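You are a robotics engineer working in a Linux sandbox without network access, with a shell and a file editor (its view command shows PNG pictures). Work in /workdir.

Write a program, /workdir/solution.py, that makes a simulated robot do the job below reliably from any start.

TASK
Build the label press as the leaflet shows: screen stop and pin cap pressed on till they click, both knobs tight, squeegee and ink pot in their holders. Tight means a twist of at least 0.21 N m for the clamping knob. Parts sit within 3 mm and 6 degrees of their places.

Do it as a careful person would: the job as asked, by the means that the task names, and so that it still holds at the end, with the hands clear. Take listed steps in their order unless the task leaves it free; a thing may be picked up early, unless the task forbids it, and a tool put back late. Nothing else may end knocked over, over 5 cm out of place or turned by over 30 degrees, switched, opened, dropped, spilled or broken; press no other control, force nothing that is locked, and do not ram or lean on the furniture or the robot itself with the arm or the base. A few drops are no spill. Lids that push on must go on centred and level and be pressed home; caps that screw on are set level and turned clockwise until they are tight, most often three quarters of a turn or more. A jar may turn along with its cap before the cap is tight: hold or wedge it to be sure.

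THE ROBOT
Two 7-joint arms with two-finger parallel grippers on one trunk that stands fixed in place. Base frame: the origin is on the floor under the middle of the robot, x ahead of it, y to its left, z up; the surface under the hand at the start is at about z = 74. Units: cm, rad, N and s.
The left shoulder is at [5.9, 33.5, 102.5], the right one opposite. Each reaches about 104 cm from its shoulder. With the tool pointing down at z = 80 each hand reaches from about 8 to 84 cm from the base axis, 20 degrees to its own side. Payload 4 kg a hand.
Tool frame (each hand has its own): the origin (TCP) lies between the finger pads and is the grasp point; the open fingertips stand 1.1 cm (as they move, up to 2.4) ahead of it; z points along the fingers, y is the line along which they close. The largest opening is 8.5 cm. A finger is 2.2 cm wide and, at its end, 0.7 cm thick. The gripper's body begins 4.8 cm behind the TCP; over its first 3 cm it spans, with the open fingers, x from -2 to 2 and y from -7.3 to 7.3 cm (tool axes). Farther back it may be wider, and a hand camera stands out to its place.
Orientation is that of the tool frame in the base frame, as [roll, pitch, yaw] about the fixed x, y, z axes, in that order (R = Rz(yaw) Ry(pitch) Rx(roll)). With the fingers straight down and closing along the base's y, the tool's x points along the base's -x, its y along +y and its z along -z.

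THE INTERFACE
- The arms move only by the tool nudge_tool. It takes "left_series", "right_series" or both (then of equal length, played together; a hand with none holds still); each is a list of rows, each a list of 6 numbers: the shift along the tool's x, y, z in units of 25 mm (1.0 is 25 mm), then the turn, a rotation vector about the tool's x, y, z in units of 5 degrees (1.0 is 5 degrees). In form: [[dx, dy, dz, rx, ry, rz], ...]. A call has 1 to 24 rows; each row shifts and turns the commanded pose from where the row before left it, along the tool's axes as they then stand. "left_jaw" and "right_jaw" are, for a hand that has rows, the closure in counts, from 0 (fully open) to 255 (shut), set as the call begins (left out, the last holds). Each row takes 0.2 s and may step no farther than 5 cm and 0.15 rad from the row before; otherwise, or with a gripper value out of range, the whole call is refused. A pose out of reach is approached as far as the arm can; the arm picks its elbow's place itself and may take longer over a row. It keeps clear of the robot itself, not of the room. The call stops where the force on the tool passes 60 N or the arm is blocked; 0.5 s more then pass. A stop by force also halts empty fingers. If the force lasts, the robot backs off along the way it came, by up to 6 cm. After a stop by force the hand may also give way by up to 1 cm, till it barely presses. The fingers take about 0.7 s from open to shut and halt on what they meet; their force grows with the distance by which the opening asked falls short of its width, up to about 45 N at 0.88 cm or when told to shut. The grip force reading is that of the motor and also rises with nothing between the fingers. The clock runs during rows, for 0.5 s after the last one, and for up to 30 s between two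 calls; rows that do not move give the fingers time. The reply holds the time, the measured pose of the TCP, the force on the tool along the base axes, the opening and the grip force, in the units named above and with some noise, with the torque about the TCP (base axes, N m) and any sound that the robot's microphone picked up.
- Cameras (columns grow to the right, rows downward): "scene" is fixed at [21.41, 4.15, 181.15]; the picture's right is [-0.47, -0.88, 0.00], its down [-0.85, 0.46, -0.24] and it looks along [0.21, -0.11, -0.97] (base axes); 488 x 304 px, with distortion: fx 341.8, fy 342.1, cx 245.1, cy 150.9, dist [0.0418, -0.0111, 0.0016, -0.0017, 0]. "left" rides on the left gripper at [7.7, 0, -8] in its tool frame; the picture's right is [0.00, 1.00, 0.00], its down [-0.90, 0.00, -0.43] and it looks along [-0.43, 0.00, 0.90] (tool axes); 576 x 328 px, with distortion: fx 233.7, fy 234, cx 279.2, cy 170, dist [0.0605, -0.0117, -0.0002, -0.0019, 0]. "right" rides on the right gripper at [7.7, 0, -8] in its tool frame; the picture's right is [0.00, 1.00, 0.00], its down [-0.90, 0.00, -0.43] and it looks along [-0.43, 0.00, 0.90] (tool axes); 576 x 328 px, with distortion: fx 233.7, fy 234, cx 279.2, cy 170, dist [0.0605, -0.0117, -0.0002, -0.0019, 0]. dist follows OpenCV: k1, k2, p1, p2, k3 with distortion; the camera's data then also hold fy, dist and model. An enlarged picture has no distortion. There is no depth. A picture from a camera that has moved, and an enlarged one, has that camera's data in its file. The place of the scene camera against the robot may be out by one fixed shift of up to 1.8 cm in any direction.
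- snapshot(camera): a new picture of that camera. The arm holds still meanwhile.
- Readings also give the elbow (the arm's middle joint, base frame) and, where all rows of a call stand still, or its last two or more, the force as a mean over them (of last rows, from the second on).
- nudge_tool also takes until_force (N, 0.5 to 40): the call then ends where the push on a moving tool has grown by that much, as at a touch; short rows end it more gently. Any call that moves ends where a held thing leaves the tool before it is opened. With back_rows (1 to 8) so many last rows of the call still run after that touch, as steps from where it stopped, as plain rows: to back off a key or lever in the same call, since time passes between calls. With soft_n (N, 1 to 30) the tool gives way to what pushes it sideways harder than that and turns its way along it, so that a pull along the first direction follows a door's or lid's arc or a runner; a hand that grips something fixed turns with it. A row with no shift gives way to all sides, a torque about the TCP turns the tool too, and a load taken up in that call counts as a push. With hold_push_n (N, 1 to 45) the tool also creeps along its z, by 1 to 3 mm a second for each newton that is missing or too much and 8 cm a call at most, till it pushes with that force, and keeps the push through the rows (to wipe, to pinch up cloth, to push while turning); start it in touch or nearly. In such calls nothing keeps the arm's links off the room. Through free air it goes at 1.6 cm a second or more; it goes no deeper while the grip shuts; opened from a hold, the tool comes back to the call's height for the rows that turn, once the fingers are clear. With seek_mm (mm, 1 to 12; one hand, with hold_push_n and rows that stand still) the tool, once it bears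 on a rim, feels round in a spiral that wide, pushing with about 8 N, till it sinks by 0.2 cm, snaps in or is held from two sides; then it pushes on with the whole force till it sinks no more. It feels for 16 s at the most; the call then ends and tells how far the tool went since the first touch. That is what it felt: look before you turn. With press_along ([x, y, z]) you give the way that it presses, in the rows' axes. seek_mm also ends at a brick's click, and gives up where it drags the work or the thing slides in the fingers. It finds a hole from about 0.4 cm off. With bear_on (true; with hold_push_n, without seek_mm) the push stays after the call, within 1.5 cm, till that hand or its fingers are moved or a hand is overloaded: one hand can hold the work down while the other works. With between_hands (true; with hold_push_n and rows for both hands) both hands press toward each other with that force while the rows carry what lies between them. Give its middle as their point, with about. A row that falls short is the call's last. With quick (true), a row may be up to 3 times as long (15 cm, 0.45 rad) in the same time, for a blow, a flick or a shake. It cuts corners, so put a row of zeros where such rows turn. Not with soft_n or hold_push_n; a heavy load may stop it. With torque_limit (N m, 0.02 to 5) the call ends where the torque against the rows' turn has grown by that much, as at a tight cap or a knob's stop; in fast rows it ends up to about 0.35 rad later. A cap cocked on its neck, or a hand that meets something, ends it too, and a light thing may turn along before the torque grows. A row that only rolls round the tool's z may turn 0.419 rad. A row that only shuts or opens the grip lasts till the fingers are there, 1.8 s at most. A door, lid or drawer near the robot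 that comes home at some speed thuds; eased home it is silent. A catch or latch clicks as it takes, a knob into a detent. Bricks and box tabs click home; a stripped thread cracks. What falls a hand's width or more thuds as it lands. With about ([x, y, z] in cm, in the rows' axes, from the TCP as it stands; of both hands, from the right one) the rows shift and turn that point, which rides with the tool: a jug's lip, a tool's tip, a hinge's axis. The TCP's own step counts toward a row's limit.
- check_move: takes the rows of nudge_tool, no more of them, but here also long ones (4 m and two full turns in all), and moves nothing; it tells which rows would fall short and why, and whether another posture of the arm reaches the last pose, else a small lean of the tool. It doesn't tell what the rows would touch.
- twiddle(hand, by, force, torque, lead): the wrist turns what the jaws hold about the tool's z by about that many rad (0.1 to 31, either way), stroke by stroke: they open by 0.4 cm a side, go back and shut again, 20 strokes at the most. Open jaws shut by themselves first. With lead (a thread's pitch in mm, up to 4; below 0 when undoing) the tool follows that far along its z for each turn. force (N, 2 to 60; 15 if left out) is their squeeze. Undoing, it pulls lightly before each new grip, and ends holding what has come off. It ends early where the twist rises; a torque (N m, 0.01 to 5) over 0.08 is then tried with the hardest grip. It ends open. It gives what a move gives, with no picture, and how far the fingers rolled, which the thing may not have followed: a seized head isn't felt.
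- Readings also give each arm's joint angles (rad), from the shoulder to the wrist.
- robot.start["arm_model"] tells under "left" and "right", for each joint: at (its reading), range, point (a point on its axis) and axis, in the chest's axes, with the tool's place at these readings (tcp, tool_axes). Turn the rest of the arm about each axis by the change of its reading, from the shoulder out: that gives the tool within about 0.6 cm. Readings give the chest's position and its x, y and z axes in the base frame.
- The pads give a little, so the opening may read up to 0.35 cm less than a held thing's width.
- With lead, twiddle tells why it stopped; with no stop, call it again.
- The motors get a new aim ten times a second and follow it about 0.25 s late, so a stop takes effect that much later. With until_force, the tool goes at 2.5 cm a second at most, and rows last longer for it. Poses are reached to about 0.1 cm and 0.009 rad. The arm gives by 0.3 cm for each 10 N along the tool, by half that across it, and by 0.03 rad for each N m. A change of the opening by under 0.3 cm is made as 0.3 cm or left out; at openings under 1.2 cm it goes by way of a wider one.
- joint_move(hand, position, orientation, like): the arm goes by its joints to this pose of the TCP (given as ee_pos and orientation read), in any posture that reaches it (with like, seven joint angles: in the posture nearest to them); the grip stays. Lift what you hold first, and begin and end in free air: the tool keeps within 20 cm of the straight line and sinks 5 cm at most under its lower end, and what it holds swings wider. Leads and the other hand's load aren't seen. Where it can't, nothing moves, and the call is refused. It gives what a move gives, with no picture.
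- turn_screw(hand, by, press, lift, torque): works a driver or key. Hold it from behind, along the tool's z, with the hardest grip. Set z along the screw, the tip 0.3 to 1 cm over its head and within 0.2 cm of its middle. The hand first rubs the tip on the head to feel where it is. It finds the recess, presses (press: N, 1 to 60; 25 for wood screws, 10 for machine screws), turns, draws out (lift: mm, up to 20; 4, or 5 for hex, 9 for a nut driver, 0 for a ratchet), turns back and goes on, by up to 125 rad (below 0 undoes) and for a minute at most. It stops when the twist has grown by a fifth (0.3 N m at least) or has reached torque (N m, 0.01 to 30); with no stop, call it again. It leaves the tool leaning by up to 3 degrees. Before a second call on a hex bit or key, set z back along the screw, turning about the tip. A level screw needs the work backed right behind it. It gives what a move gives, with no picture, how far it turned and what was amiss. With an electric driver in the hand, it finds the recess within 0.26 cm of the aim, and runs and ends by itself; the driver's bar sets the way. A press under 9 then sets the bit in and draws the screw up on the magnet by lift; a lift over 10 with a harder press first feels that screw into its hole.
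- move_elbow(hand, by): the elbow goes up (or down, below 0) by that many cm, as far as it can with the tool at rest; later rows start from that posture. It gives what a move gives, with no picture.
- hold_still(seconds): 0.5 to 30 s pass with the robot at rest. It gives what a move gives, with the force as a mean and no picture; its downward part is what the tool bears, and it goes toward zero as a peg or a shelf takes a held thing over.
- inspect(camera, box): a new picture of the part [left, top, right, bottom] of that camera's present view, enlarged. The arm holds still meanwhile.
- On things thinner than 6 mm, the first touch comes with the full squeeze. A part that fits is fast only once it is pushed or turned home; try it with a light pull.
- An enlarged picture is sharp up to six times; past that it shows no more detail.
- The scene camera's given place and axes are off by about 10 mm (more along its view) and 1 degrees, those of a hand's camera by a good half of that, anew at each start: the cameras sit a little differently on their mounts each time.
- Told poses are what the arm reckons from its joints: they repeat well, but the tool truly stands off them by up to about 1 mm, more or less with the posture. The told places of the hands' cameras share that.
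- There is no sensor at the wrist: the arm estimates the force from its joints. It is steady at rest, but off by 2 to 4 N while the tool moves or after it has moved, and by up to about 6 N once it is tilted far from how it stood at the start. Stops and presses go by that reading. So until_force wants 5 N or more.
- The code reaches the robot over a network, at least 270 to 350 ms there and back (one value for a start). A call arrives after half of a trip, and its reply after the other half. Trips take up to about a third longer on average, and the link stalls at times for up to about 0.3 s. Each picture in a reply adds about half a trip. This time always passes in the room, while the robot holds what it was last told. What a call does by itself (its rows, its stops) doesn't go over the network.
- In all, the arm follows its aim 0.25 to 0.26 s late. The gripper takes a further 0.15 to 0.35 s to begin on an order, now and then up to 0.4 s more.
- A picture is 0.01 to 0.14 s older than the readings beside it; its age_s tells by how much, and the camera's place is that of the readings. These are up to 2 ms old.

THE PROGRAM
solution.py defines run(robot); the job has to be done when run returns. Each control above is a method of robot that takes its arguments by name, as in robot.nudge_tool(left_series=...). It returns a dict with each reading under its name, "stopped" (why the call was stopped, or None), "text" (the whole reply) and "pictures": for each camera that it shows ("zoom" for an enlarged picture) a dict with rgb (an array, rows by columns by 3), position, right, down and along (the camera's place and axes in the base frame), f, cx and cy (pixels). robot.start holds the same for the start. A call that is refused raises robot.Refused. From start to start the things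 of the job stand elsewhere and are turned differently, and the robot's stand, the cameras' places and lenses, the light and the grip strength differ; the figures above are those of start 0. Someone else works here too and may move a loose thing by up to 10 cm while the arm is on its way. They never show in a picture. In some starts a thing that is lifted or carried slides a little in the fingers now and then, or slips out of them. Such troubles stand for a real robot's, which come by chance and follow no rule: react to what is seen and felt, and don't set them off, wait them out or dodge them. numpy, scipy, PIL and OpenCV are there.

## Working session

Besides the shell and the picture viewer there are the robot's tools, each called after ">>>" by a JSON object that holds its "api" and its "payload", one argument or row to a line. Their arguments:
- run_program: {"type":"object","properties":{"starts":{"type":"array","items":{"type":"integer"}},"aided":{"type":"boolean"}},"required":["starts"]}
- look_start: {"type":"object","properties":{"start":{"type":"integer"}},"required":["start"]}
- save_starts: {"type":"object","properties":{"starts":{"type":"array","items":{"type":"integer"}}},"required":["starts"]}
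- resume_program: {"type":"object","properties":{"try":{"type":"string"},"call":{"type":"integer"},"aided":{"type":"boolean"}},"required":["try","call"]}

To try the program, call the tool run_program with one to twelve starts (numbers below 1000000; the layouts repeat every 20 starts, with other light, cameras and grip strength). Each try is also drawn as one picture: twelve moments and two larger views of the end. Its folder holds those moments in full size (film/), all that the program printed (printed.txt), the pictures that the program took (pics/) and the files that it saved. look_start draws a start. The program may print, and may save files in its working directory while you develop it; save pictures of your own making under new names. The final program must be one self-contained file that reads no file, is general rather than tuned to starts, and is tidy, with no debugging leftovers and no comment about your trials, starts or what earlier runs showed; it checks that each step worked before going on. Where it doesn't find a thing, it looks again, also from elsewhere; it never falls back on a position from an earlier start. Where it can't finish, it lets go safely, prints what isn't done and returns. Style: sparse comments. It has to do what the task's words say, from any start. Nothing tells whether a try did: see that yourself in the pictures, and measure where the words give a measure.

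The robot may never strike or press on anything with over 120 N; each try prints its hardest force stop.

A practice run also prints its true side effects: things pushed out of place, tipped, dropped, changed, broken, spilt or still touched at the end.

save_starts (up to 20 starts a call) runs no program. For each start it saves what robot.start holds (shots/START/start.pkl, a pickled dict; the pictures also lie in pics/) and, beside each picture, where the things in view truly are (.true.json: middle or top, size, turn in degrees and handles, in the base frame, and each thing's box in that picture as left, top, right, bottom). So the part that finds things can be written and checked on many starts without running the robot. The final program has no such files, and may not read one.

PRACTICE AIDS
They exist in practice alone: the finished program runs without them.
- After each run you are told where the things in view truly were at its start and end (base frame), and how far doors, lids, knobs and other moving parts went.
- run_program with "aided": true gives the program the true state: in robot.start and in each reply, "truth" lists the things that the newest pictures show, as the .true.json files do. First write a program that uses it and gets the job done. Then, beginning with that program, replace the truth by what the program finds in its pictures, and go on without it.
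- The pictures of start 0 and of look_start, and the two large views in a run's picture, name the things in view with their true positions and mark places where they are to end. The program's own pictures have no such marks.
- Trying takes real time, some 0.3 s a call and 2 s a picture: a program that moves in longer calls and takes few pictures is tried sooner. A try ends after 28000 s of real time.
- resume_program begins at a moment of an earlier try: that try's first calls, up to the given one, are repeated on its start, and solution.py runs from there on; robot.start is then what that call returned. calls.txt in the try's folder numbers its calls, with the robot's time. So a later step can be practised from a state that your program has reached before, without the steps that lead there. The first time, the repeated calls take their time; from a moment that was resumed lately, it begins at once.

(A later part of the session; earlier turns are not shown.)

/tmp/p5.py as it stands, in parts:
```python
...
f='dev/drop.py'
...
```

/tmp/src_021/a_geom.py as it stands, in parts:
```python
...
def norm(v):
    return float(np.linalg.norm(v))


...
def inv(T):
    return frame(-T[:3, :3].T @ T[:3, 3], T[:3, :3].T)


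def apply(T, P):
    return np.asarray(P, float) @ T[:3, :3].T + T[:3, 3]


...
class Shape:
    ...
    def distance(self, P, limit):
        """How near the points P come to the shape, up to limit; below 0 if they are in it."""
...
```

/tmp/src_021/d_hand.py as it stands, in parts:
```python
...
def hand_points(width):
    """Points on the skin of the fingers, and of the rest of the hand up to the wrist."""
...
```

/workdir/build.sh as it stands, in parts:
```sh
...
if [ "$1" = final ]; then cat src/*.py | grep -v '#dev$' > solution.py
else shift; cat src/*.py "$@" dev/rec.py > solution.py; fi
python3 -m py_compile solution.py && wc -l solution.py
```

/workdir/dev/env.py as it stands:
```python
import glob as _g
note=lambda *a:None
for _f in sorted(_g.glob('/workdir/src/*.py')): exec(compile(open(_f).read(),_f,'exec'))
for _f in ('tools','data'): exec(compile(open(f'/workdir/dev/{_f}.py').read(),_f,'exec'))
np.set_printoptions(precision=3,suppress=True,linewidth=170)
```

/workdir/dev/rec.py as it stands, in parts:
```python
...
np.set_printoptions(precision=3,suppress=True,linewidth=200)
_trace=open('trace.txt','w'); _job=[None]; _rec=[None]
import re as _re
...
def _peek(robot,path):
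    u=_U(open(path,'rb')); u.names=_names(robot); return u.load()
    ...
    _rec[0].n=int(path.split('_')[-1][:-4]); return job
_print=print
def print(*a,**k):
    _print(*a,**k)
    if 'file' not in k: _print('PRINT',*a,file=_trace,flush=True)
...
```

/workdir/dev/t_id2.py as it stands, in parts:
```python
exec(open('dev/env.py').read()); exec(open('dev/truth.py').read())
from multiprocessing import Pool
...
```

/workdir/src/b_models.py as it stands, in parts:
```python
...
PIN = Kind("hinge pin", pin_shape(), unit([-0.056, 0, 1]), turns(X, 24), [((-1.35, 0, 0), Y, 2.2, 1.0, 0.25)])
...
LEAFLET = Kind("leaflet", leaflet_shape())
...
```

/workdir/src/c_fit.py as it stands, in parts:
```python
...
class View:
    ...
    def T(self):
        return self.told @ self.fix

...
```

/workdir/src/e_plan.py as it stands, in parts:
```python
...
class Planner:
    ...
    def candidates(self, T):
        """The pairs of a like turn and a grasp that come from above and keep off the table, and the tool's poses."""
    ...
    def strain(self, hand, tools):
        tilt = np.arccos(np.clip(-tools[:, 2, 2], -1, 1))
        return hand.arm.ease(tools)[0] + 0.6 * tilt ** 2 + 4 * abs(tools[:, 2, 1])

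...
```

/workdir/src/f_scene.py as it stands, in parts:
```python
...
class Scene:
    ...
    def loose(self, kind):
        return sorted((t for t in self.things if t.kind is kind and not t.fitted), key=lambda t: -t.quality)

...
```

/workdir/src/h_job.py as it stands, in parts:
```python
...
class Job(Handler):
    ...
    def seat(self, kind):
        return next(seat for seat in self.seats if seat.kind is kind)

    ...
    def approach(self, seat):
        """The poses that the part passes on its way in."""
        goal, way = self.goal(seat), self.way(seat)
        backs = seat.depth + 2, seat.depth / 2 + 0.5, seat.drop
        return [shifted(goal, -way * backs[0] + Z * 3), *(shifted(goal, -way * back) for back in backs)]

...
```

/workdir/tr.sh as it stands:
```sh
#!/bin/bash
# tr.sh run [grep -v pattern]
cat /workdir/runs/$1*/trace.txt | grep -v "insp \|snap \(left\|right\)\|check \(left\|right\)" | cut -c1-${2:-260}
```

>>> {"api": "run_program", "payload": {
  "starts": [152,140,141,142,143,144,145,146,147,148,149,150],
  "aided": true
}}

```text
start 152: the program ran to its end; ended at 624 s after 359 calls; force stops 0; side effects: none; picture: runs/025_start152/film.png
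truly, at the start (base frame, cm): press base middle [44.6, -16.5, 77.3], turned -171.0 degrees; platen post middle [44.8, 11.7, 76.0], turned 64.0 degrees; label platen middle [49.1, 28.9, 75.0], turned 17.0 degrees; hinge block middle [52.1, 1.7, 77.7], turned 35.0 degrees; hinge block middle [30.2, -35.0, 77.7], turned 108.0 degrees; press head middle [54.1, -48.0, 75.7], turned 120.0 degrees; hinge pin middle [51.4, 13.4, 76.4], turned 0.0 degrees; printing screen middle [31.9, -60.8, 74.7], turned -159.0 degrees; squeegee middle [33.8, 31.9, 74.9], turned -70.0 degrees; white ink pot middle [34.1, 21.8, 76.0], turned -58.0 degrees; pin cap middle [50.8, -35.0, 75.0], turned 75.0 degrees; screen stop middle [33.4, 38.8, 74.9], turned -172.0 degrees; clamping knob middle [56.6, -36.9, 75.1], turned 91.0 degrees; clamping knob middle [27.5, -21.0, 75.1], turned 80.0 degrees; leaflet middle [73.6, -6.9, 87.3], turned -89.0 degrees
truly, at the end (base frame, cm): press base middle [42.2, -16.6, 77.3], turned -173.0 degrees; label platen middle [41.9, -13.5, 78.7], turned 7.0 degrees; hinge block middle [38.1, -27.8, 78.4], turned 7.0 degrees; hinge block middle [48.8, -26.4, 78.4], turned 7.0 degrees; press head middle [43.1, -25.1, 80.9], turned -173.0 degrees; hinge pin middle [51.4, 13.4, 76.4], turned 0.0 degrees; printing screen middle [31.9, -60.8, 74.7], turned -159.0 degrees; clamp bar middle [23.3, 36.2, 74.5], turned 178.0 degrees; squeegee middle [33.8, 31.9, 74.9], turned -70.0 degrees; white ink pot middle [34.1, 21.8, 76.0], turned -58.0 degrees; pin cap middle [50.8, -35.0, 75.0], turned 75.0 degrees; screen stop middle [40.9, -6.0, 77.4], turned -143.0 degrees; clamping knob middle [56.6, -36.9, 75.1], turned 91.0 degrees; clamping knob middle [27.5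, -21.0, 75.1], turned 80.0 degrees
no grasp suits the hinge pin
no grasp suits the hinge pin
no grasp suits the hinge pin
no grasp suits the hinge pin
no grasp suits the hinge pin
no grasp suits the hinge pin
no grasp suits the hinge pin
Stopping: no grasp suits the hinge pin
Not done: hinge pin, pin cap, screen, clamp bar, knob, knob, ink pot, squeegee
# worst 63.28 platen post unseen; hinge block [ 0.2   0.06 -0.1 ] t2 y0; press head [ 0.23 -0.02 -0.06] t0 y0; hinge pin [-12.77 -39.02  -4.2 ] t0 y0; pin cap [-13.44   8.88  -5.6 ] t0 y0; screen [16.07 44.03 -6.09] t0 y14; clamp bar [ 11.73 -61.84  -6.55] t0 y-9; knob [-8.67 15.03 -7.65] t0 y0; knob [12.07 -4.59 -7.65] t0 y0; ink pot [ -5.96 -34.13  -0.78] t0 y0; squeegee [ 11.2  -44.19  -3.1 ] t0 y13
# real 743 s, waiting 689 s; robot 624 s

start 140: the program ran to its end; ended at 978 s after 599 calls; force stops 0; side effects: none; picture: runs/025_start140/film.png
truly, at the start (base frame, cm): press base middle [50.4, -18.0, 77.3], turned -96.0 degrees; platen post middle [39.2, -1.1, 76.0], turned -30.0 degrees; label platen middle [45.2, 11.7, 75.0], turned -50.0 degrees; hinge block middle [69.6, -2.4, 77.7], turned 156.0 degrees; hinge block middle [59.1, -2.1, 77.7], turned 116.0 degrees; press head middle [65.3, -43.9, 75.7], turned 162.0 degrees; hinge pin middle [66.4, 13.3, 76.4], turned 0.0 degrees; printing screen middle [47.0, -48.9, 74.7], turned 84.0 degrees; clamp bar middle [44.3, 34.5, 74.5], turned 97.0 degrees; squeegee middle [48.7, 22.8, 74.9], turned -97.0 degrees; white ink pot middle [61.5, 31.0, 76.0], turned -6.0 degrees; pin cap middle [68.9, -23.2, 75.0], turned 97.0 degrees; screen stop middle [56.8, 9.4, 74.9], turned -2.0 degrees; clamping knob middle [40.8, -36.2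, 75.1], turned -54.0 degrees; clamping knob middle [76.4, -33.0, 75.1], turned 169.0 degrees; leaflet middle [85.3, -3.2, 87.3], turned -96.0 degrees
truly, at the end (base frame, cm): press base middle [50.4, -18.0, 77.3], turned -96.0 degrees; platen post middle [47.3, -17.7, 76.7], turned -6.0 degrees; label platen middle [47.3, -17.7, 78.7], turned 84.0 degrees; hinge block middle [60.3, -24.5, 78.4], turned -96.0 degrees; hinge block middle [61.4, -13.8, 78.4], turned 84.0 degrees; press head middle [58.9, -19.0, 80.9], turned -96.0 degrees; hinge pin middle [60.9, -18.8, 80.4], turned -6.0 degrees; printing screen middle [47.0, -48.9, 74.7], turned 84.0 degrees; clamp bar middle [44.3, 34.5, 74.5], turned 97.0 degrees; squeegee middle [48.7, 22.8, 74.9], turned -97.0 degrees; white ink pot middle [61.5, 31.0, 76.0], turned -6.0 degrees; pin cap middle [67.8, -15.7, 75.0], turned 93.0 degrees; screen stop middle [39.8, -16.9, 77.4], turned -144.0 degrees; clamping knob middle [40.8, -36.2, 75.1], turned -54.0 degrees; clamping knob middle [76.4, -33.0, 75.1], turned 169.0 degrees
the screen stop slipped out of the fingers
the pin cap lies otherwise than was thought
the fingers missed the pin cap
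no grasp suits the pin cap
no grasp suits the pin cap
no grasp suits the pin cap
no grasp suits the pin cap
no grasp suits the pin cap
no grasp suits the pin cap
Stopping: no grasp suits the pin cap
Not done: pin cap, screen, clamp bar, knob, knob, ink pot, squeegee
# worst 59.80 platen post unseen; pin cap [-11.48   6.56  -5.6 ] t0 y0; screen [31.09  1.48 -6.09] t0 y0; clamp bar [-51.56 -18.62  -6.55] t0 y13; knob [15.08 20.44 -7.65] t0 y0; knob [ 16.03 -14.62  -7.65] t0 y0; ink pot [-58.8   10.85  -0.78] t0 y0; squeegee [-31.09  -1.01  -3.1 ] t0 y-1
# real 1097 s, waiting 994 s; robot 978 s

start 141: the program ran to its end; ended at 1654 s after 835 calls; force stops 0; side effects: none; picture: runs/025_start141/film.png
truly, at the start (base frame, cm): press base middle [37.4, -19.7, 77.3], turned -90.0 degrees; platen post middle [37.9, 20.5, 76.0], turned -9.0 degrees; label platen middle [25.5, 2.2, 75.0], turned 143.0 degrees; hinge block middle [41.9, 13.7, 77.7], turned 127.0 degrees; hinge block middle [60.4, -18.7, 77.7], turned -155.0 degrees; press head middle [51.3, -41.2, 75.7], turned -82.0 degrees; hinge pin middle [51.4, 13.4, 76.4], turned 0.0 degrees; printing screen middle [34.2, -47.3, 74.7], turned -91.0 degrees; clamp bar middle [28.4, 20.2, 74.5], turned 17.0 degrees; squeegee middle [48.1, 27.2, 74.9], turned -77.0 degrees; white ink pot middle [31.7, 37.6, 76.0], turned -36.0 degrees; pin cap middle [33.7, -38.2, 75.0], turned 99.0 degrees; screen stop middle [64.7, 20.6, 74.9], turned -86.0 degrees; clamping knob middle [20.1, -12.7, 75.1], turned -20.0 degrees; clamping knob middle [20.9, -35.3, 75.1], turned 16.0 degrees; leaflet middle [74.4, -9.4, 87.3], turned -86.0 degrees
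truly, at the end (base frame, cm): press base middle [37.4, -19.7, 77.3], turned -90.0 degrees; hinge block middle [47.8, -25.1, 78.4], turned 90.0 degrees; hinge block middle [47.9, -14.4, 78.4], turned 90.0 degrees; press head middle [45.8, -19.8, 80.9], turned -90.0 degrees; hinge pin middle [47.8, -19.4, 80.5], turned 0.0 degrees; printing screen middle [35.8, -19.7, 80.7], turned -90.0 degrees; clamp bar middle [44.4, -19.7, 80.9], turned -90.0 degrees; squeegee middle [32.4, -10.4, 77.9], turned 90.0 degrees; white ink pot middle [32.3, -28.5, 76.7], turned -14.0 degrees; pin cap middle [47.8, -27.1, 80.5], turned 0.0 degrees; clamping knob middle [44.4, -16.8, 82.6], turned -107.0 degrees; clamping knob middle [44.4, -22.8, 82.6], turned -35.0 degrees
the platen post slipped out of the fingers
the clamp bar slipped out of the fingers
the left arm can't get there
The press is built.
# worst 0.18 screen stop unseen; platen post unseen; platen unseen
# real 2304 s, waiting 2199 s; robot 1653 s

start 142: the program ran to its end; ended at 3101 s after 1888 calls; force stops 0; side effects: none; picture: runs/025_start142/film.png
truly, at the start (base frame, cm): press base middle [48.6, -23.0, 77.3], turned 90.0 degrees; platen post middle [27.4, 11.5, 76.0], turned 112.0 degrees; label platen middle [44.8, 7.8, 75.0], turned 174.0 degrees; hinge block middle [32.7, 3.8, 77.7], turned 60.0 degrees; hinge block middle [29.2, -16.3, 77.7], turned 9.0 degrees; press head middle [67.8, -44.2, 75.7], turned 156.0 degrees; hinge pin middle [56.4, 8.4, 76.4], turned 0.0 degrees; printing screen middle [34.4, -46.4, 74.7], turned -2.0 degrees; clamp bar middle [47.4, -3.3, 74.5], turned 126.0 degrees; squeegee middle [35.9, 26.1, 74.9], turned -121.0 degrees; white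 ink pot middle [35.5, 9.9, 76.0], turned -174.0 degrees; pin cap middle [49.6, -39.4, 75.0], turned 76.0 degrees; screen stop middle [57.8, 33.0, 74.9], turned -18.0 degrees; clamping knob middle [44.8, -63.8, 75.1], turned 28.0 degrees; clamping knob middle [47.6, -48.8, 75.1], turned -25.0 degrees; leaflet middle [76.0, -15.3, 87.3], turned -94.0 degrees
truly, at the end (base frame, cm): press base middle [48.6, -23.0, 77.3], turned 90.0 degrees; platen post middle [51.9, -23.1, 76.7], turned -180.0 degrees; label platen middle [66.4, -15.5, 76.9], turned -4.0 degrees; hinge block middle [32.7, 3.8, 77.7], turned 60.0 degrees; hinge block middle [29.2, -16.3, 77.7], turned 9.0 degrees; press head middle [67.8, -44.2, 75.7], turned 156.0 degrees; hinge pin middle [56.4, 8.4, 76.4], turned 0.0 degrees; printing screen middle [34.4, -46.4, 74.7], turned -2.0 degrees; clamp bar middle [47.4, -3.3, 74.5], turned 126.0 degrees; squeegee middle [35.9, 26.1, 74.9], turned -121.0 degrees; white ink pot middle [35.5, 9.9, 76.0], turned -174.0 degrees; pin cap middle [49.6, -39.4, 75.0], turned 76.0 degrees; screen stop middle [59.3, -23.0, 77.4], turned 93.0 degrees; clamping knob middle [44.8, -63.8, 75.1], turned 28.0 degrees; clamping knob middle [47.6, -48.8, 75.1], turned -25.0 degrees
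the platen slipped out of the fingers
no grasp suits the platen
no grasp suits the platen
the platen is no longer where it lay
Stopping: dev time limit: platen
Not done: platen, hinge block, hinge block, press head, hinge pin, pin cap, screen, clamp bar, knob, knob, ink pot, squeegee
# worst 61.09 platen [  7.44 -14.63  -1.89] t32 y-4; hinge block [12.12  8.88 -0.8 ] t0 y9; hinge block [ 1.42  8.88 -0.8 ] t0 y9; press head [-21.27 -27.68  -5.26] t0 y-24; hinge pin [ 31.7  -18.41  -4.2 ] t0 y0; pin cap [-23.75 -11.44  -5.6 ] t0 y0; screen [-23.35  15.87  -6.09] t0 y-2; clamp bar [19.7  -5.87 -6.55] t0 y36; knob [-22.88  -5.91  -7.65] t0 y0; knob [-28.88  -5.91  -7.65] t0 y0; ink pot [24.05 17.98 -0.78] t0 y0; squeegee [58.44 17.53 -3.1 ] t0 y-31
# real 3200 s, waiting 2884 s; robot 3100 s

start 143: the program ran to its end; ended at 2642 s after 1359 calls; force stops 0; side effects: lp pot on the floor; picture: runs/025_start143/film.png
truly, at the start (base frame, cm): press base middle [55.4, -17.7, 77.3], turned 97.0 degrees; platen post middle [36.4, -8.2, 76.0], turned -157.0 degrees; label platen middle [47.5, 14.6, 75.0], turned 136.0 degrees; hinge block middle [64.4, 0.8, 77.7], turned 179.0 degrees; hinge block middle [52.2, -41.0, 77.7], turned 37.0 degrees; press head middle [63.8, -59.3, 75.7], turned -93.0 degrees; hinge pin middle [66.4, 13.3, 76.4], turned 0.0 degrees; printing screen middle [47.9, -57.8, 74.7], turned -13.0 degrees; clamp bar middle [43.1, 35.4, 74.5], turned -152.0 degrees; squeegee middle [58.0, 31.6, 74.9], turned -101.0 degrees; white ink pot middle [58.6, 20.3, 76.0], turned 66.0 degrees; pin cap middle [63.2, -35.4, 75.0], turned 111.0 degrees; screen stop middle [73.5, -4.2, 74.9], turned -84.0 degrees; clamping knob middle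 [40.8, -34.3, 75.1], turned 141.0 degrees; clamping knob middle [73.1, -36.7, 75.1], turned 177.0 degrees; leaflet middle [88.8, -13.0, 87.3], turned -98.0 degrees
truly, at the end (base frame, cm): press base middle [55.4, -17.7, 77.3], turned 97.0 degrees; platen post middle [58.6, -17.2, 76.7], turned 97.0 degrees; label platen middle [58.6, -17.2, 78.7], turned 97.0 degrees; hinge block middle [44.4, -13.6, 78.4], turned 97.0 degrees; hinge block middle [45.6, -24.3, 78.4], turned 97.0 degrees; press head middle [46.9, -18.7, 80.9], turned 96.0 degrees; hinge pin middle [45.0, -19.3, 80.4], turned 6.0 degrees; printing screen middle [56.9, -17.5, 80.7], turned 97.0 degrees; clamp bar middle [48.4, -18.5, 80.9], turned 97.0 degrees; squeegee middle [58.0, 31.6, 74.9], turned -101.0 degrees; white ink pot middle [36.7, -5.0, 2.0], turned 166.0 degrees; pin cap middle [44.2, -11.6, 80.4], turned 7.0 degrees; screen stop middle [66.0, -16.4, 77.4], turned 81.0 degrees; clamping knob middle [48.7, -21.5, 82.6], turned 14.0 degrees; clamping knob middle [48.1, -15.5, 82.6], turned 82.0 degrees
the fingers missed the platen post
the hinge block slipped out of the fingers
the ink pot slipped out of the fingers
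Stopping: the ink pot is not to be found
Not done: ink pot, squeegee
# worst 78.19 pin cap [ 0.05 -0.11 -0.2 ] t0 y0; ink pot [  5.95  22.04 -74.78] t0 y0; squeegee [57.93 -3.5  -3.1 ] t0 y-18
# real 3257 s, waiting 3064 s; robot 2641 s

start 144: the program ran to its end; ended at 1590 s after 799 calls; force stops 0; side effects: none; picture: runs/025_start144/film.png
truly, at the start (base frame, cm): press base middle [44.1, -18.8, 77.3], turned -92.0 degrees; platen post middle [32.8, 16.5, 76.0], turned -30.0 degrees; label platen middle [34.9, 2.0, 75.0], turned -94.0 degrees; hinge block middle [69.3, 2.6, 77.7], turned -30.0 degrees; hinge block middle [63.2, -23.2, 77.7], turned 74.0 degrees; press head middle [65.3, -47.3, 75.7], turned 41.0 degrees; hinge pin middle [61.4, 8.4, 76.4], turned 0.0 degrees; printing screen middle [43.9, -60.1, 74.7], turned -14.0 degrees; clamp bar middle [46.8, 15.6, 74.5], turned -135.0 degrees; squeegee middle [36.6, 24.3, 74.9], turned -74.0 degrees; white ink pot middle [60.3, 22.2, 76.0], turned -3.0 degrees; pin cap middle [63.9, -37.3, 75.0], turned 125.0 degrees; screen stop middle [49.3, 1.3, 74.9], turned -160.0 degrees; clamping knob middle [34.6, -37.0, 75.1], turned 30.0 degrees; clamping knob middle [53.4, -44.3, 75.1], turned 73.0 degrees; leaflet middle [84.2, -21.2, 87.3], turned -96.0 degrees
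truly, at the end (base frame, cm): press base middle [44.0, -18.8, 77.3], turned -92.0 degrees; platen post middle [40.9, -18.7, 76.7], turned 179.0 degrees; label platen middle [40.9, -18.7, 78.7], turned 88.0 degrees; hinge block middle [54.3, -24.6, 78.4], turned -92.0 degrees; hinge block middle [54.7, -13.8, 78.4], turned -92.0 degrees; press head middle [52.5, -19.2, 80.9], turned -92.0 degrees; hinge pin middle [54.5, -18.8, 80.4], turned 178.0 degrees; printing screen middle [42.4, -18.8, 80.7], turned -92.0 degrees; clamp bar middle [51.1, -19.2, 80.9], turned -92.0 degrees; squeegee middle [39.4, -9.4, 77.9], turned -92.0 degrees; white ink pot middle [38.8, -27.6, 76.7], turned 111.0 degrees; pin cap middle [54.2, -26.5, 80.4], turned 178.0 degrees; screen stop middle [33.4, -18.5, 77.4], turned -179.0 degrees; clamping knob middle [51.2, -16.2, 82.6], turned 95.0 degrees; clamping knob middle [51.0, -22.2, 82.6], turned 38.0 degrees
the press head slipped out of the fingers
the fingers missed the pin cap
the squeegee slipped out of the fingers
The press is built.
# worst 0.23 clamp bar [ 0.14  0.11 -0.15] t0 y0
# real 2264 s, waiting 2175 s; robot 1589 s

start 145: the program ran to its end; ended at 3441 s after 2144 calls; force stops 0; side effects: none; picture: runs/025_start145/film.png
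truly, at the start (base frame, cm): press base middle [34.3, -28.9, 77.3], turned -94.0 degrees; platen post middle [24.4, 13.1, 76.0], turned -6.0 degrees; label platen middle [23.7, 3.6, 75.0], turned 139.0 degrees; hinge block middle [55.8, -31.8, 77.7], turned 119.0 degrees; hinge block middle [30.6, -46.7, 77.7], turned -44.0 degrees; press head middle [55.3, -55.3, 75.7], turned 105.0 degrees; hinge pin middle [51.4, -1.6, 76.4], turned 0.0 degrees; printing screen middle [32.8, -73.5, 74.7], turned -149.0 degrees; clamp bar middle [24.9, -10.8, 74.5], turned -3.0 degrees; squeegee middle [38.9, 8.4, 74.9], turned -120.0 degrees; white ink pot middle [45.4, 22.4, 76.0], turned -56.0 degrees; pin cap middle [46.4, -44.2, 75.0], turned 90.0 degrees; screen stop middle [32.1, -1.0, 74.9], turned 109.0 degrees; clamping knob middle [37.3, -46.3, 75.1], turned -89.0 degrees; clamping knob middle [56.9, -72.2, 75.1], turned -166.0 degrees; leaflet middle [73.6, -35.7, 87.3], turned -82.0 degrees
truly, at the end (base frame, cm): press base middle [34.3, -28.9, 77.3], turned -94.0 degrees; label platen middle [31.1, -28.7, 78.7], turned -93.0 degrees; hinge block middle [44.5, -34.9, 78.4], turned 86.0 degrees; hinge block middle [45.1, -24.2, 78.4], turned 87.0 degrees; press head middle [42.9, -29.5, 80.9], turned -94.0 degrees; hinge pin middle [35.1, -32.5, 75.5], turned -135.0 degrees; printing screen middle [32.8, -73.5, 74.7], turned -149.0 degrees; clamp bar middle [24.9, -10.8, 74.5], turned -3.0 degrees; squeegee middle [39.0, 8.4, 74.9], turned -122.0 degrees; white ink pot middle [45.4, 22.4, 76.0], turned -56.0 degrees; pin cap middle [46.4, -44.2, 75.0], turned 90.0 degrees; screen stop middle [23.7, -28.2, 77.4], turned 38.0 degrees; clamping knob middle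 [37.3, -46.3, 75.1], turned -89.0 degrees
the left arm can't get there
the screen stop lies otherwise than was thought
the hinge pin slipped out of the fingers
the hinge pin is no longer where it lay
the hinge pin is no longer where it lay
Stopping: dev time limit: hinge pin
Not done: hinge pin, pin cap, screen, clamp bar, knob, knob, ink pot, squeegee
# worst 62.16 screen stop unseen; platen post unseen; hinge pin [ 3.88 -9.5  -5.1 ] t3 y0; pin cap [ 7.23  2.45 -5.6 ] t0 y0; screen [44.61  2.64 -6.09] t0 y35; clamp bar [-17.53 -17.42  -6.55] t0 y1; knob [20.11 -3.01 -7.65] t0 y0; knob [14.11 -3.01 -7.65] t0 y0; ink pot [-60.75  13.15  -0.78] t0 y0; squeegee [-28.21   7.56  -3.1 ] t0 y-28
# real 3755 s, waiting 3509 s; robot 3440 s

start 146: the program ran to its end; ended at 2589 s after 1583 calls; force stops 0; side effects: lp stop is still touched; picture: runs/025_start146/film.png
truly, at the start (base frame, cm): press base middle [37.5, -26.0, 77.3], turned -90.0 degrees; platen post middle [20.5, -20.2, 76.0], turned -93.0 degrees; label platen middle [26.5, -7.2, 75.0], turned -150.0 degrees; hinge block middle [49.7, -11.0, 77.7], turned 47.0 degrees; hinge block middle [57.4, -21.2, 77.7], turned 87.0 degrees; press head middle [53.6, -52.8, 75.7], turned -50.0 degrees; hinge pin middle [51.4, 3.4, 76.4], turned 0.0 degrees; printing screen middle [35.0, -54.8, 74.7], turned -89.0 degrees; clamp bar middle [61.9, -3.0, 74.5], turned -122.0 degrees; squeegee middle [25.2, 15.3, 74.9], turned -120.0 degrees; white ink pot middle [37.2, 1.3, 76.0], turned -155.0 degrees; pin cap middle [48.7, -43.9, 75.0], turned 67.0 degrees; screen stop middle [41.6, -8.4, 74.9], turned 120.0 degrees; clamping knob middle [29.4, -43.8, 75.1], turned -73.0 degrees;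 clamping knob middle [40.1, -66.5, 75.1], turned 141.0 degrees; leaflet middle [73.9, -32.7, 87.3], turned -95.0 degrees
truly, at the end (base frame, cm): press base middle [37.5, -26.0, 77.3], turned -90.0 degrees; platen post middle [20.5, -20.2, 76.0], turned -93.0 degrees; label platen middle [23.7, -8.7, 75.0], turned -104.0 degrees; hinge block middle [49.7, -11.0, 77.7], turned 47.0 degrees; hinge block middle [57.4, -21.2, 77.7], turned 87.0 degrees; press head middle [53.6, -52.8, 75.7], turned -50.0 degrees; hinge pin middle [51.4, 3.4, 76.4], turned 0.0 degrees; printing screen middle [34.0, -55.7, 74.7], turned -89.0 degrees; clamp bar middle [61.9, -3.0, 74.5], turned -122.0 degrees; squeegee middle [25.2, 15.3, 74.9], turned -120.0 degrees; white ink pot middle [37.2, 1.3, 76.0], turned -155.0 degrees; pin cap middle [48.7, -43.9, 75.0], turned 67.0 degrees; screen stop middle [12.0, 1.8, 74.9], turned 77.0 degrees; clamping knob middle [29.4, -43.8, 75.1], turned -73.0 degrees; clamping knob middle [40.1, -66.5, 75.1], turned 141.0 degrees
the screen stop slipped out of the fingers
the screen stop is no longer where it lay
no grasp suits the screen stop
no grasp suits the screen stop
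no grasp suits the screen stop
the screen stop is no longer where it lay
no grasp suits the screen stop
the screen stop is no longer where it lay
the left arm can't get there
the left arm can't get there
Stopping: the left arm can't get there
Not done: screen stop, platen post, platen, hinge block, hinge block, press head, hinge pin, pin cap, screen, clamp bar, knob, knob, ink pot, squeegee
# worst 36.51 screen stop [-27.76 -14.85  -2.56] t0 y0; platen post [ -5.77 -13.81  -0.8 ] t0 y-3; platen [-17.28 -10.63  -3.79] t0 y-14; hinge block [ 0.52  9.39 -0.8 ] t0 y-3; hinge block [-10.18   9.39  -0.8 ] t0 y-3; press head [26.77  7.59 -5.26] t0 y40; hinge pin [-29.09   3.35  -4.2 ] t0 y0; pin cap [10.53  0.73 -5.6 ] t0 y0; screen [29.71 -1.86 -6.09] t0 y1; clamp bar [-23.04  17.36  -6.55] t0 y-32; knob [ 20.73 -15.07  -7.65] t0 y0; knob [ 14.73 -15.07  -7.65] t0 y0; ink pot [-36.2    4.65  -0.78] t0 y0; squeegee [-31.98  -7.37  -3.1 ] t0 y-30
# real 3307 s, waiting 3011 s; robot 2589 s

start 147: the program ran to its end; ended at 1292 s after 712 calls; force stops 0; side effects: none; picture: runs/025_start147/film.png
truly, at the start (base frame, cm): press base middle [42.3, -18.0, 77.3], turned -97.0 degrees; platen post middle [33.6, -0.9, 76.0], turned -16.0 degrees; label platen middle [32.0, 8.7, 75.0], turned 150.0 degrees; hinge block middle [45.1, 20.3, 77.7], turned 134.0 degrees; hinge block middle [68.2, -47.4, 77.7], turned -60.0 degrees; press head middle [58.8, -40.2, 75.7], turned 17.0 degrees; hinge pin middle [56.4, 13.4, 76.4], turned 0.0 degrees; printing screen middle [41.7, -58.4, 74.7], turned 122.0 degrees; clamp bar middle [29.2, 31.3, 74.5], turned 50.0 degrees; squeegee middle [41.4, 33.5, 74.9], turned -83.0 degrees; white ink pot middle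 [33.2, 20.3, 76.0], turned 10.0 degrees; pin cap middle [49.3, -38.5, 75.0], turned 121.0 degrees; screen stop middle [47.2, 5.5, 74.9], turned 93.0 degrees; clamping knob middle [33.0, -44.6, 75.1], turned 172.0 degrees; clamping knob middle [38.3, -36.2, 75.1], turned -17.0 degrees; leaflet middle [79.1, -14.2, 87.3], turned -93.0 degrees
truly, at the end (base frame, cm): press base middle [42.3, -18.0, 77.3], turned -97.0 degrees; platen post middle [39.1, -17.6, 76.7], turned -7.0 degrees; label platen middle [39.1, -17.6, 78.7], turned 82.0 degrees; hinge block middle [52.1, -24.5, 78.4], turned -97.0 degrees; hinge block middle [53.3, -13.9, 78.4], turned 83.0 degrees; press head middle [50.7, -19.0, 80.9], turned -97.0 degrees; hinge pin middle [52.7, -18.9, 80.4], turned -7.0 degrees; printing screen middle [41.7, -58.4, 74.7], turned 122.0 degrees; clamp bar middle [29.2, 31.3, 74.5], turned 50.0 degrees; squeegee middle [41.4, 33.5, 74.9], turned -83.0 degrees; white ink pot middle [33.2, 20.3, 76.0], turned 10.0 degrees; pin cap middle [25.7, -23.1, 75.1], turned 135.0 degrees; screen stop middle [31.7, -16.8, 77.4], turned -172.0 degrees; clamping knob middle [33.0, -44.6, 75.1], turned 172.0 degrees; clamping knob middle [38.0, -36.3, 75.1], turned -17.0 degrees
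the platen slipped out of the fingers
the hinge block slipped out of the fingers
the pin cap slipped out of the fingers
no grasp suits the pin cap
no grasp suits the pin cap
no grasp suits the pin cap
no grasp suits the pin cap
no grasp suits the pin cap
no grasp suits the pin cap
Stopping: no grasp suits the pin cap
Not done: pin cap, screen, clamp bar, knob, knob, ink pot, squeegee
# worst 54.33 hinge pin [ 0.09 -0.06 -0.2 ] t0 y0; pin cap [ -0.48 -26.45  -5.5 ] t0 y0; screen [40.23  5.38 -6.09] t0 y39; clamp bar [-47.59 -25.38  -6.55] t0 y-33; knob [21.57 -9.29 -7.65] t0 y0; knob [15.57 -9.29 -7.65] t0 y0; ink pot [-45.98  -8.21  -0.78] t0 y0; squeegee [-41.8   -1.49  -3.1 ] t0 y14
# real 1482 s, waiting 1375 s; robot 1291 s

start 148: the program ran to its end; ended at 1409 s after 808 calls; force stops 0; side effects: none; picture: runs/025_start148/film.png
truly, at the start (base frame, cm): press base middle [36.2, -22.5, 77.3], turned -87.0 degrees; platen post middle [42.4, -2.6, 76.0], turned 97.0 degrees; label platen middle [31.0, 5.1, 75.0], turned 129.0 degrees; hinge block middle [67.9, -1.4, 77.7], turned 133.0 degrees; hinge block middle [23.9, -41.5, 77.7], turned -175.0 degrees; press head middle [52.9, -47.4, 75.7], turned 69.0 degrees; hinge pin middle [51.4, 8.4, 76.4], turned 0.0 degrees; printing screen middle [33.1, -66.6, 74.7], turned -41.0 degrees; clamp bar middle [22.4, 31.2, 74.5], turned 92.0 degrees; squeegee middle [39.2, 20.8, 74.9], turned -111.0 degrees; white ink pot middle [29.5, 16.7, 76.0], turned 76.0 degrees; pin cap middle [43.5, -43.1, 75.0], turned 114.0 degrees; screen stop middle [55.5, -10.5, 74.9], turned 69.0 degrees; clamping knob middle [54.0, -20.1, 75.1], turned 153.0 degrees; clamping knob middle [52.2, -38.6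, 75.1], turned -27.0 degrees; leaflet middle [70.1, -31.8, 87.3], turned -89.0 degrees
truly, at the end (base frame, cm): press base middle [36.2, -22.5, 77.3], turned -87.0 degrees; platen post middle [33.0, -22.7, 76.7], turned 92.0 degrees; label platen middle [33.0, -22.7, 78.7], turned -87.0 degrees; hinge block middle [46.9, -27.3, 78.4], turned 93.0 degrees; hinge block middle [46.4, -16.5, 78.4], turned -87.0 degrees; press head middle [44.6, -22.0, 80.9], turned -87.0 degrees; hinge pin middle [46.6, -21.6, 80.4], turned 3.0 degrees; printing screen middle [34.5, -22.6, 80.7], turned -87.0 degrees; clamp bar middle [44.3, -26.0, 81.5], turned 85.0 degrees; squeegee middle [39.2, 20.8, 74.9], turned -111.0 degrees; pin cap middle [47.0, -29.3, 80.4], turned 3.0 degrees; screen stop middle [25.5, -23.1, 77.4], turned 28.0 degrees; clamping knob middle [54.0, -20.1, 75.1], turned 153.0 degrees; clamping knob middle [52.2, -38.6, 75.1], turned -27.0 degrees
the hinge block slipped out of the fingers
the pin cap lies otherwise than was thought
the clamp bar slipped out of the fingers
no grasp suits the clamp bar
no grasp suits the clamp bar
no grasp suits the clamp bar
no grasp suits the clamp bar
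no grasp suits the clamp bar
no grasp suits the clamp bar
Stopping: no grasp suits the clamp bar
Not done: clamp bar, knob, knob, ink pot, squeegee
# worst 35.43 clamp bar [3.91 0.91 0.45] t0 y-8; knob [ 1.42 10.9  -7.65] t0 y0; knob [-4.58 10.9  -7.65] t0 y0; ink pot unseen; squeegee [-33.79  10.21  -3.1 ] t0 y-24
# real 1675 s, waiting 1558 s; robot 1409 s

start 149: the program ran to its end; ended at 1339 s after 783 calls; force stops 0; side effects: none; picture: runs/025_start149/film.png
truly, at the start (base frame, cm): press base middle [37.5, -21.0, 77.3], turned -90.0 degrees; platen post middle [19.9, -30.7, 76.0], turned -5.0 degrees; label platen middle [27.1, 22.9, 75.0], turned 95.0 degrees; hinge block middle [28.5, 1.0, 77.7], turned -8.0 degrees; hinge block middle [57.0, -24.2, 77.7], turned -27.0 degrees; press head middle [60.2, -47.3, 75.7], turned 11.0 degrees; hinge pin middle [51.4, 8.4, 76.4], turned 0.0 degrees; printing screen middle [40.7, -56.6, 74.7], turned -24.0 degrees; clamp bar middle [25.4, 12.5, 74.5], turned -22.0 degrees; squeegee middle [40.3, 24.2, 74.9], turned -103.0 degrees; white ink pot middle [55.0, 21.6, 76.0], turned 118.0 degrees; pin cap middle [47.9, -38.6, 75.0], turned 106.0 degrees; screen stop middle [36.3, 15.1, 74.9], turned -55.0 degrees; clamping knob middle [55.0, -38.9, 75.1], turned 29.0 degrees; clamping knob middle [31.7, -38.2, 75.1], turned 83.0 degrees; leaflet middle [72.3, -18.9, 87.3], turned -88.0 degrees
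truly, at the end (base frame, cm): press base middle [37.5, -21.0, 77.3], turned -90.0 degrees; platen post middle [34.3, -21.1, 76.7], turned -90.0 degrees; label platen middle [34.3, -17.2, 76.7], turned -95.0 degrees; hinge block middle [48.0, -15.7, 78.4], turned -90.0 degrees; hinge block middle [48.0, -26.4, 78.4], turned -90.0 degrees; press head middle [46.0, -21.2, 80.9], turned -90.0 degrees; hinge pin middle [48.0, -20.7, 80.4], turned -1.0 degrees; printing screen middle [35.9, -21.5, 80.7], turned -88.0 degrees; clamp bar middle [44.5, -21.3, 80.9], turned 92.0 degrees; squeegee middle [40.3, 24.2, 74.9], turned -103.0 degrees; white ink pot middle [55.0, 21.6, 76.0], turned 118.0 degrees; pin cap middle [48.0, -28.4, 80.5], turned -179.0 degrees; screen stop middle [26.8, -21.0, 77.4], turned -55.0 degrees; clamping knob middle [44.5, -18.2, 82.6], turned -34.0 degrees; clamping knob middle [21.4, -22.4, 75.4], turned 90.0 degrees
the press head slipped out of the fingers
no grasp suits the press head
the fingers missed the pin cap
the knob slipped out of the fingers
the left arm can't get there
the left arm can't get there
the left arm can't get there
the left arm can't get there
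the left arm can't get there
the left arm can't get there
the left arm can't get there
Stopping: the left arm can't get there
Not done: knob, ink pot, squeegee
# worst 56.20 platen [-3.79 -0.01 -2.09] t39 y-5; screen [ 0.51 -0.01 -0.09] t0 y2; clamp bar [ 0.27  0.   -0.15] t0 y2; knob [-5.91 -0.01 -0.15] t0 y0; ink pot [-51.57  22.34  -0.78] t0 y0; squeegee [-35.91   7.63  -3.1 ] t0 y-13
# real 1798 s, waiting 1665 s; robot 1338 s

start 150: the program ran to its end; ended at 3031 s after 1891 calls; force stops 0; side effects: none; picture: runs/025_start150/film.png
truly, at the start (base frame, cm): press base middle [39.0, -28.1, 77.3], turned -89.0 degrees; platen post middle [49.8, 9.4, 76.0], turned -101.0 degrees; label platen middle [41.1, -4.0, 75.0], turned -117.0 degrees; hinge block middle [59.1, -35.7, 77.7], turned -27.0 degrees; hinge block middle [57.2, -44.9, 77.7], turned 82.0 degrees; press head middle [55.6, -63.2, 75.7], turned 74.0 degrees; hinge pin middle [51.4, -1.6, 76.4], turned 0.0 degrees; printing screen middle [31.9, -67.1, 74.7], turned 16.0 degrees; clamp bar middle [21.5, -16.8, 74.5], turned 98.0 degrees; squeegee middle [39.3, 8.2, 74.9], turned -61.0 degrees; white ink pot middle [21.9, -7.0, 76.0], turned 134.0 degrees; pin cap middle [45.3, -47.7, 75.0], turned 76.0 degrees; screen stop middle [26.3, 7.4, 74.9], turned 144.0 degrees; clamping knob middle [35.5, -48.4, 75.1], turned 62.0 degrees; clamping knob middle [24.8, -49.4, 75.1], turned 57.0 degrees; leaflet middle [74.6, -24.6, 87.3], turned -93.0 degrees
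truly, at the end (base frame, cm): press base middle [39.0, -28.1, 77.3], turned -89.0 degrees; platen post middle [35.8, -28.2, 76.7], turned 0.0 degrees; label platen middle [35.8, -28.2, 78.7], turned -90.0 degrees; hinge block middle [49.5, -22.6, 78.4], turned 91.0 degrees; hinge block middle [49.6, -33.3, 78.4], turned 90.0 degrees; press head middle [47.6, -28.0, 80.9], turned -89.0 degrees; hinge pin middle [43.5, -22.3, 75.1], turned -2.0 degrees; printing screen middle [31.9, -67.1, 74.7], turned 16.0 degrees; clamp bar middle [21.5, -16.8, 74.5], turned 98.0 degrees; squeegee middle [39.3, 8.2, 74.9], turned -61.0 degrees; white ink pot middle [21.9, -7.0, 76.0], turned 134.0 degrees; pin cap middle [45.3, -47.7, 75.0], turned 76.0 degrees; screen stop middle [28.3, -28.2, 77.4], turned 59.0 degrees; clamping knob middle [35.5, -48.4, 75.1], turned 62.0 degrees; clamping knob middle [24.8, -49.4, 75.1], turned 57.0 degrees
the left arm can't get there
the hinge pin slipped out of the fingers
no grasp suits the hinge pin
the hinge pin is no longer where it lay
Stopping: dev time limit: hinge pin
Not done: hinge pin, pin cap, screen, clamp bar, knob, knob, ink pot, squeegee
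# worst 39.84 platen post unseen; hinge pin [-5.41 -5.93 -5.5 ] t0 y0; pin cap [12.33 -4.45 -5.6 ] t0 y0; screen [38.91 -6.01 -6.09] t0 y15; clamp bar [-11.52 -24.35  -6.55] t0 y7; knob [ 23.17 -10.76  -7.65] t0 y0; knob [ 17.17 -10.76  -7.65] t0 y0; ink pot [-30.22 -11.83  -0.78] t0 y0; squeegee [-26.99   5.76  -3.1 ] t0 y28
# real 3396 s, waiting 3172 s; robot 3030 s
```

```bash
cd /workdir; ./tr.sh 025_start152 170 | awk '/clear way/{f=1} /plan screen stop/{f=0} f' | head -30; cat > /tmp/hd.py <<'EOF'
exec(open('dev/env.py').read())
exec(open('dev/rec.py').read().split("_print=print")[0].replace("open('trace.txt','w')","sys.stdout"))
class FakeRobot: pass
def state(run,n=None):
    fs=sorted(glob.glob(f'runs/{run}/state_*.pkl'),key=lambda f:int(f.split('_')[-1][:-4]))
    return _peek(FakeRobot(),fs[-1] if n is None else f'runs/{run}/state_{n}.pkl')
def why(job,pl,W,extra=0.7):
    for hand in job.hands:
        i,j,tools=pl.candidates(W[-1]); moves=[T@inv(W[-1]) for T in W]
        if not len(tools): print('no candidates'); return
        st=np.array([pl.strain(hand,m@tools) for m in moves]); ok=np.flatnonzero(np.isfinite(st.max(0)))
        print(hand.name,len(tools),np.isfinite(st).sum(1),len(ok))
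        for m in moves:
            D={t.name:np.array([t.shape.distance(apply(inv(t.T)@m@tools[k],np.vstack(hand_points(round(pl.widths[j[k]]+extra,1)))),2) for k in ok]) for t in job.things if t is not pl.thing and norm(t.mid-m[:3,3]-W[-1][:3,3])<40}
            print('   ',[(n,int((d<0.3).sum()),round(float(d.max()),1)) for n,d in D.items() if (d<0.3).any()])
EOF
cat > /tmp/t1.py <<'EOF'
exec(open('/tmp/hd.py').read())
job=state('025_start152'); seat=job.seat(PIN); print(job.base.mid,[t.T[:3,3] for t in job.things if t.kind is LEAFLET])
why(job,Planner(job,job.loose(PIN)[0]),job.approach(seat))
EOF
python3 /tmp/t1.py
```

```text
clear way 2.5
 # 152 293.2 nudge l13 [45.76, -22.76, 86.77] F[-1.1, 0.1, 1.5] w8.53 {'left_jaw': 0} 
 # 153 295.3 nudge l3 [45.59, -22.69, 98.93] F[1.3, -2.0, -1.2] w8.53 left hand out of reach, approached as far as the arm can: row 3 (row 3: joint 4 at its end (1 is at 
 # 154 312.8 joint l0 [40.86, -16.1, 100.99] F[0.6, 0.7, 0.9] w8.53 
 # 156 315.6 nudge l4 [45.68, -22.74, 87.04] F[1.2, -0.8, -0.2] w8.53 {'left_jaw': 0} 
register [-0.005 0.029 0.045 -0.003 0.001 -0.005] 0.68 443
 # 159 320.6 nudge l6 [45.64, -22.76, 78.96] F[1.3, -1.3, 0.5] w8.53 {'until_force': 9} 
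 # 160 322.6 nudge l1 [45.56, -22.78, 79.04] F[0.9, 0.5, 1.1] w6.0 {'left_jaw': 255} 
 # 161 325.3 nudge l9 [43.91, -22.72, 79.02] F[17.2, 1.6, 0.1] w6.0 {'until_force': 40} 
 # 162 327.9 nudge l1 [43.75, -22.68, 78.95] F[1.3, -0.6, 0.3] w8.53 {'left_jaw': 0} 
 # 163 329.6 nudge l4 [42.36, -23.18, 86.89] F[2.5, 0.6, -2.2] w8.53 
 # 165 334.6 nudge l18 [34.06, 60.09, 105.92] F[1.3, -1.1, 0.9] w8.53 
 # 167 343.9 joint r0 [39.35, -16.76, 107.25] F[1.0, -2.7, -2.6] w8.53 
 # 169 345.3 nudge r1 [39.36, -16.77, 107.25] F[1.0, -2.7, -2.5] w8.53 {'right_jaw': 0} 
base again [ 0.17 0.31 0. -0. -0. -0.01] 0.71
clear way 1.0
 # 173 355.3 joint r0 [43.9, -22.84, 100.96] F[-0.2, 1.1, -2.1] w8.53 
 # 175 357.1 nudge r3 [43.92, -22.7, 87.1] F[-0.3, 0.2, -2.3] w8.53 {'right_jaw': 0} 
register [-0.003 0.028 0.038 -0.001 -0.003 -0.001] 0.63 441
 # 178 362.1 nudge r6 [43.89, -22.64, 79.07] F[-1.3, -0.3, -0.7] w8.53 {'until_force': 9} 
 # 179 364.1 nudge r1 [43.86, -22.65, 79.11] F[-2.3, 1.5, 2.0] w6.0 {'right_jaw': 255} 
 # 180 366.0 nudge r5 [43.03, -22.87, 79.08] F[14.3, 4.0, -1.1] w6.0 {'until_force': 40} 
 # 181 368.1 nudge r1 [43.0, -22.88, 79.09] F[1.1, 1.3, -1.0] w8.53 {'right_jaw': 0} 
 # 182 370.0 nudge r5 [42.15, -23.0, 87.17] F[-0.7, 0.5, -2.8] w8.53 
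 # 185 373.9 nudge r11 [38.67, -16.38, 107.47] F[0.9, -2.8, -5.3] w8.53 {'right_jaw': 0} 
base again [ 0.06 -0.07 0.01 0. -0. -0.01] 0.7
clear way 0.0
CHECKPOINT 187
[ 42.229 -16.692  77.193] [array([63.965, -7.264, 74.001])]
left 432 [ 80  96 144 176] 80
    []
    [('leaflet', 64, 0.6)]
    [('base', 18, 2.0), ('press head', 48, 2.0)]
    [('base', 12, 2.0), ('hinge block', 48, 2.0), ('press head', 40, 1.0)]
right 432 [288 288 288 262] 192
    [('leaflet', 72, 1.5)]
    [('leaflet', 192, 0.1)]
    [('leaflet', 8, 2.0)]
    []
```

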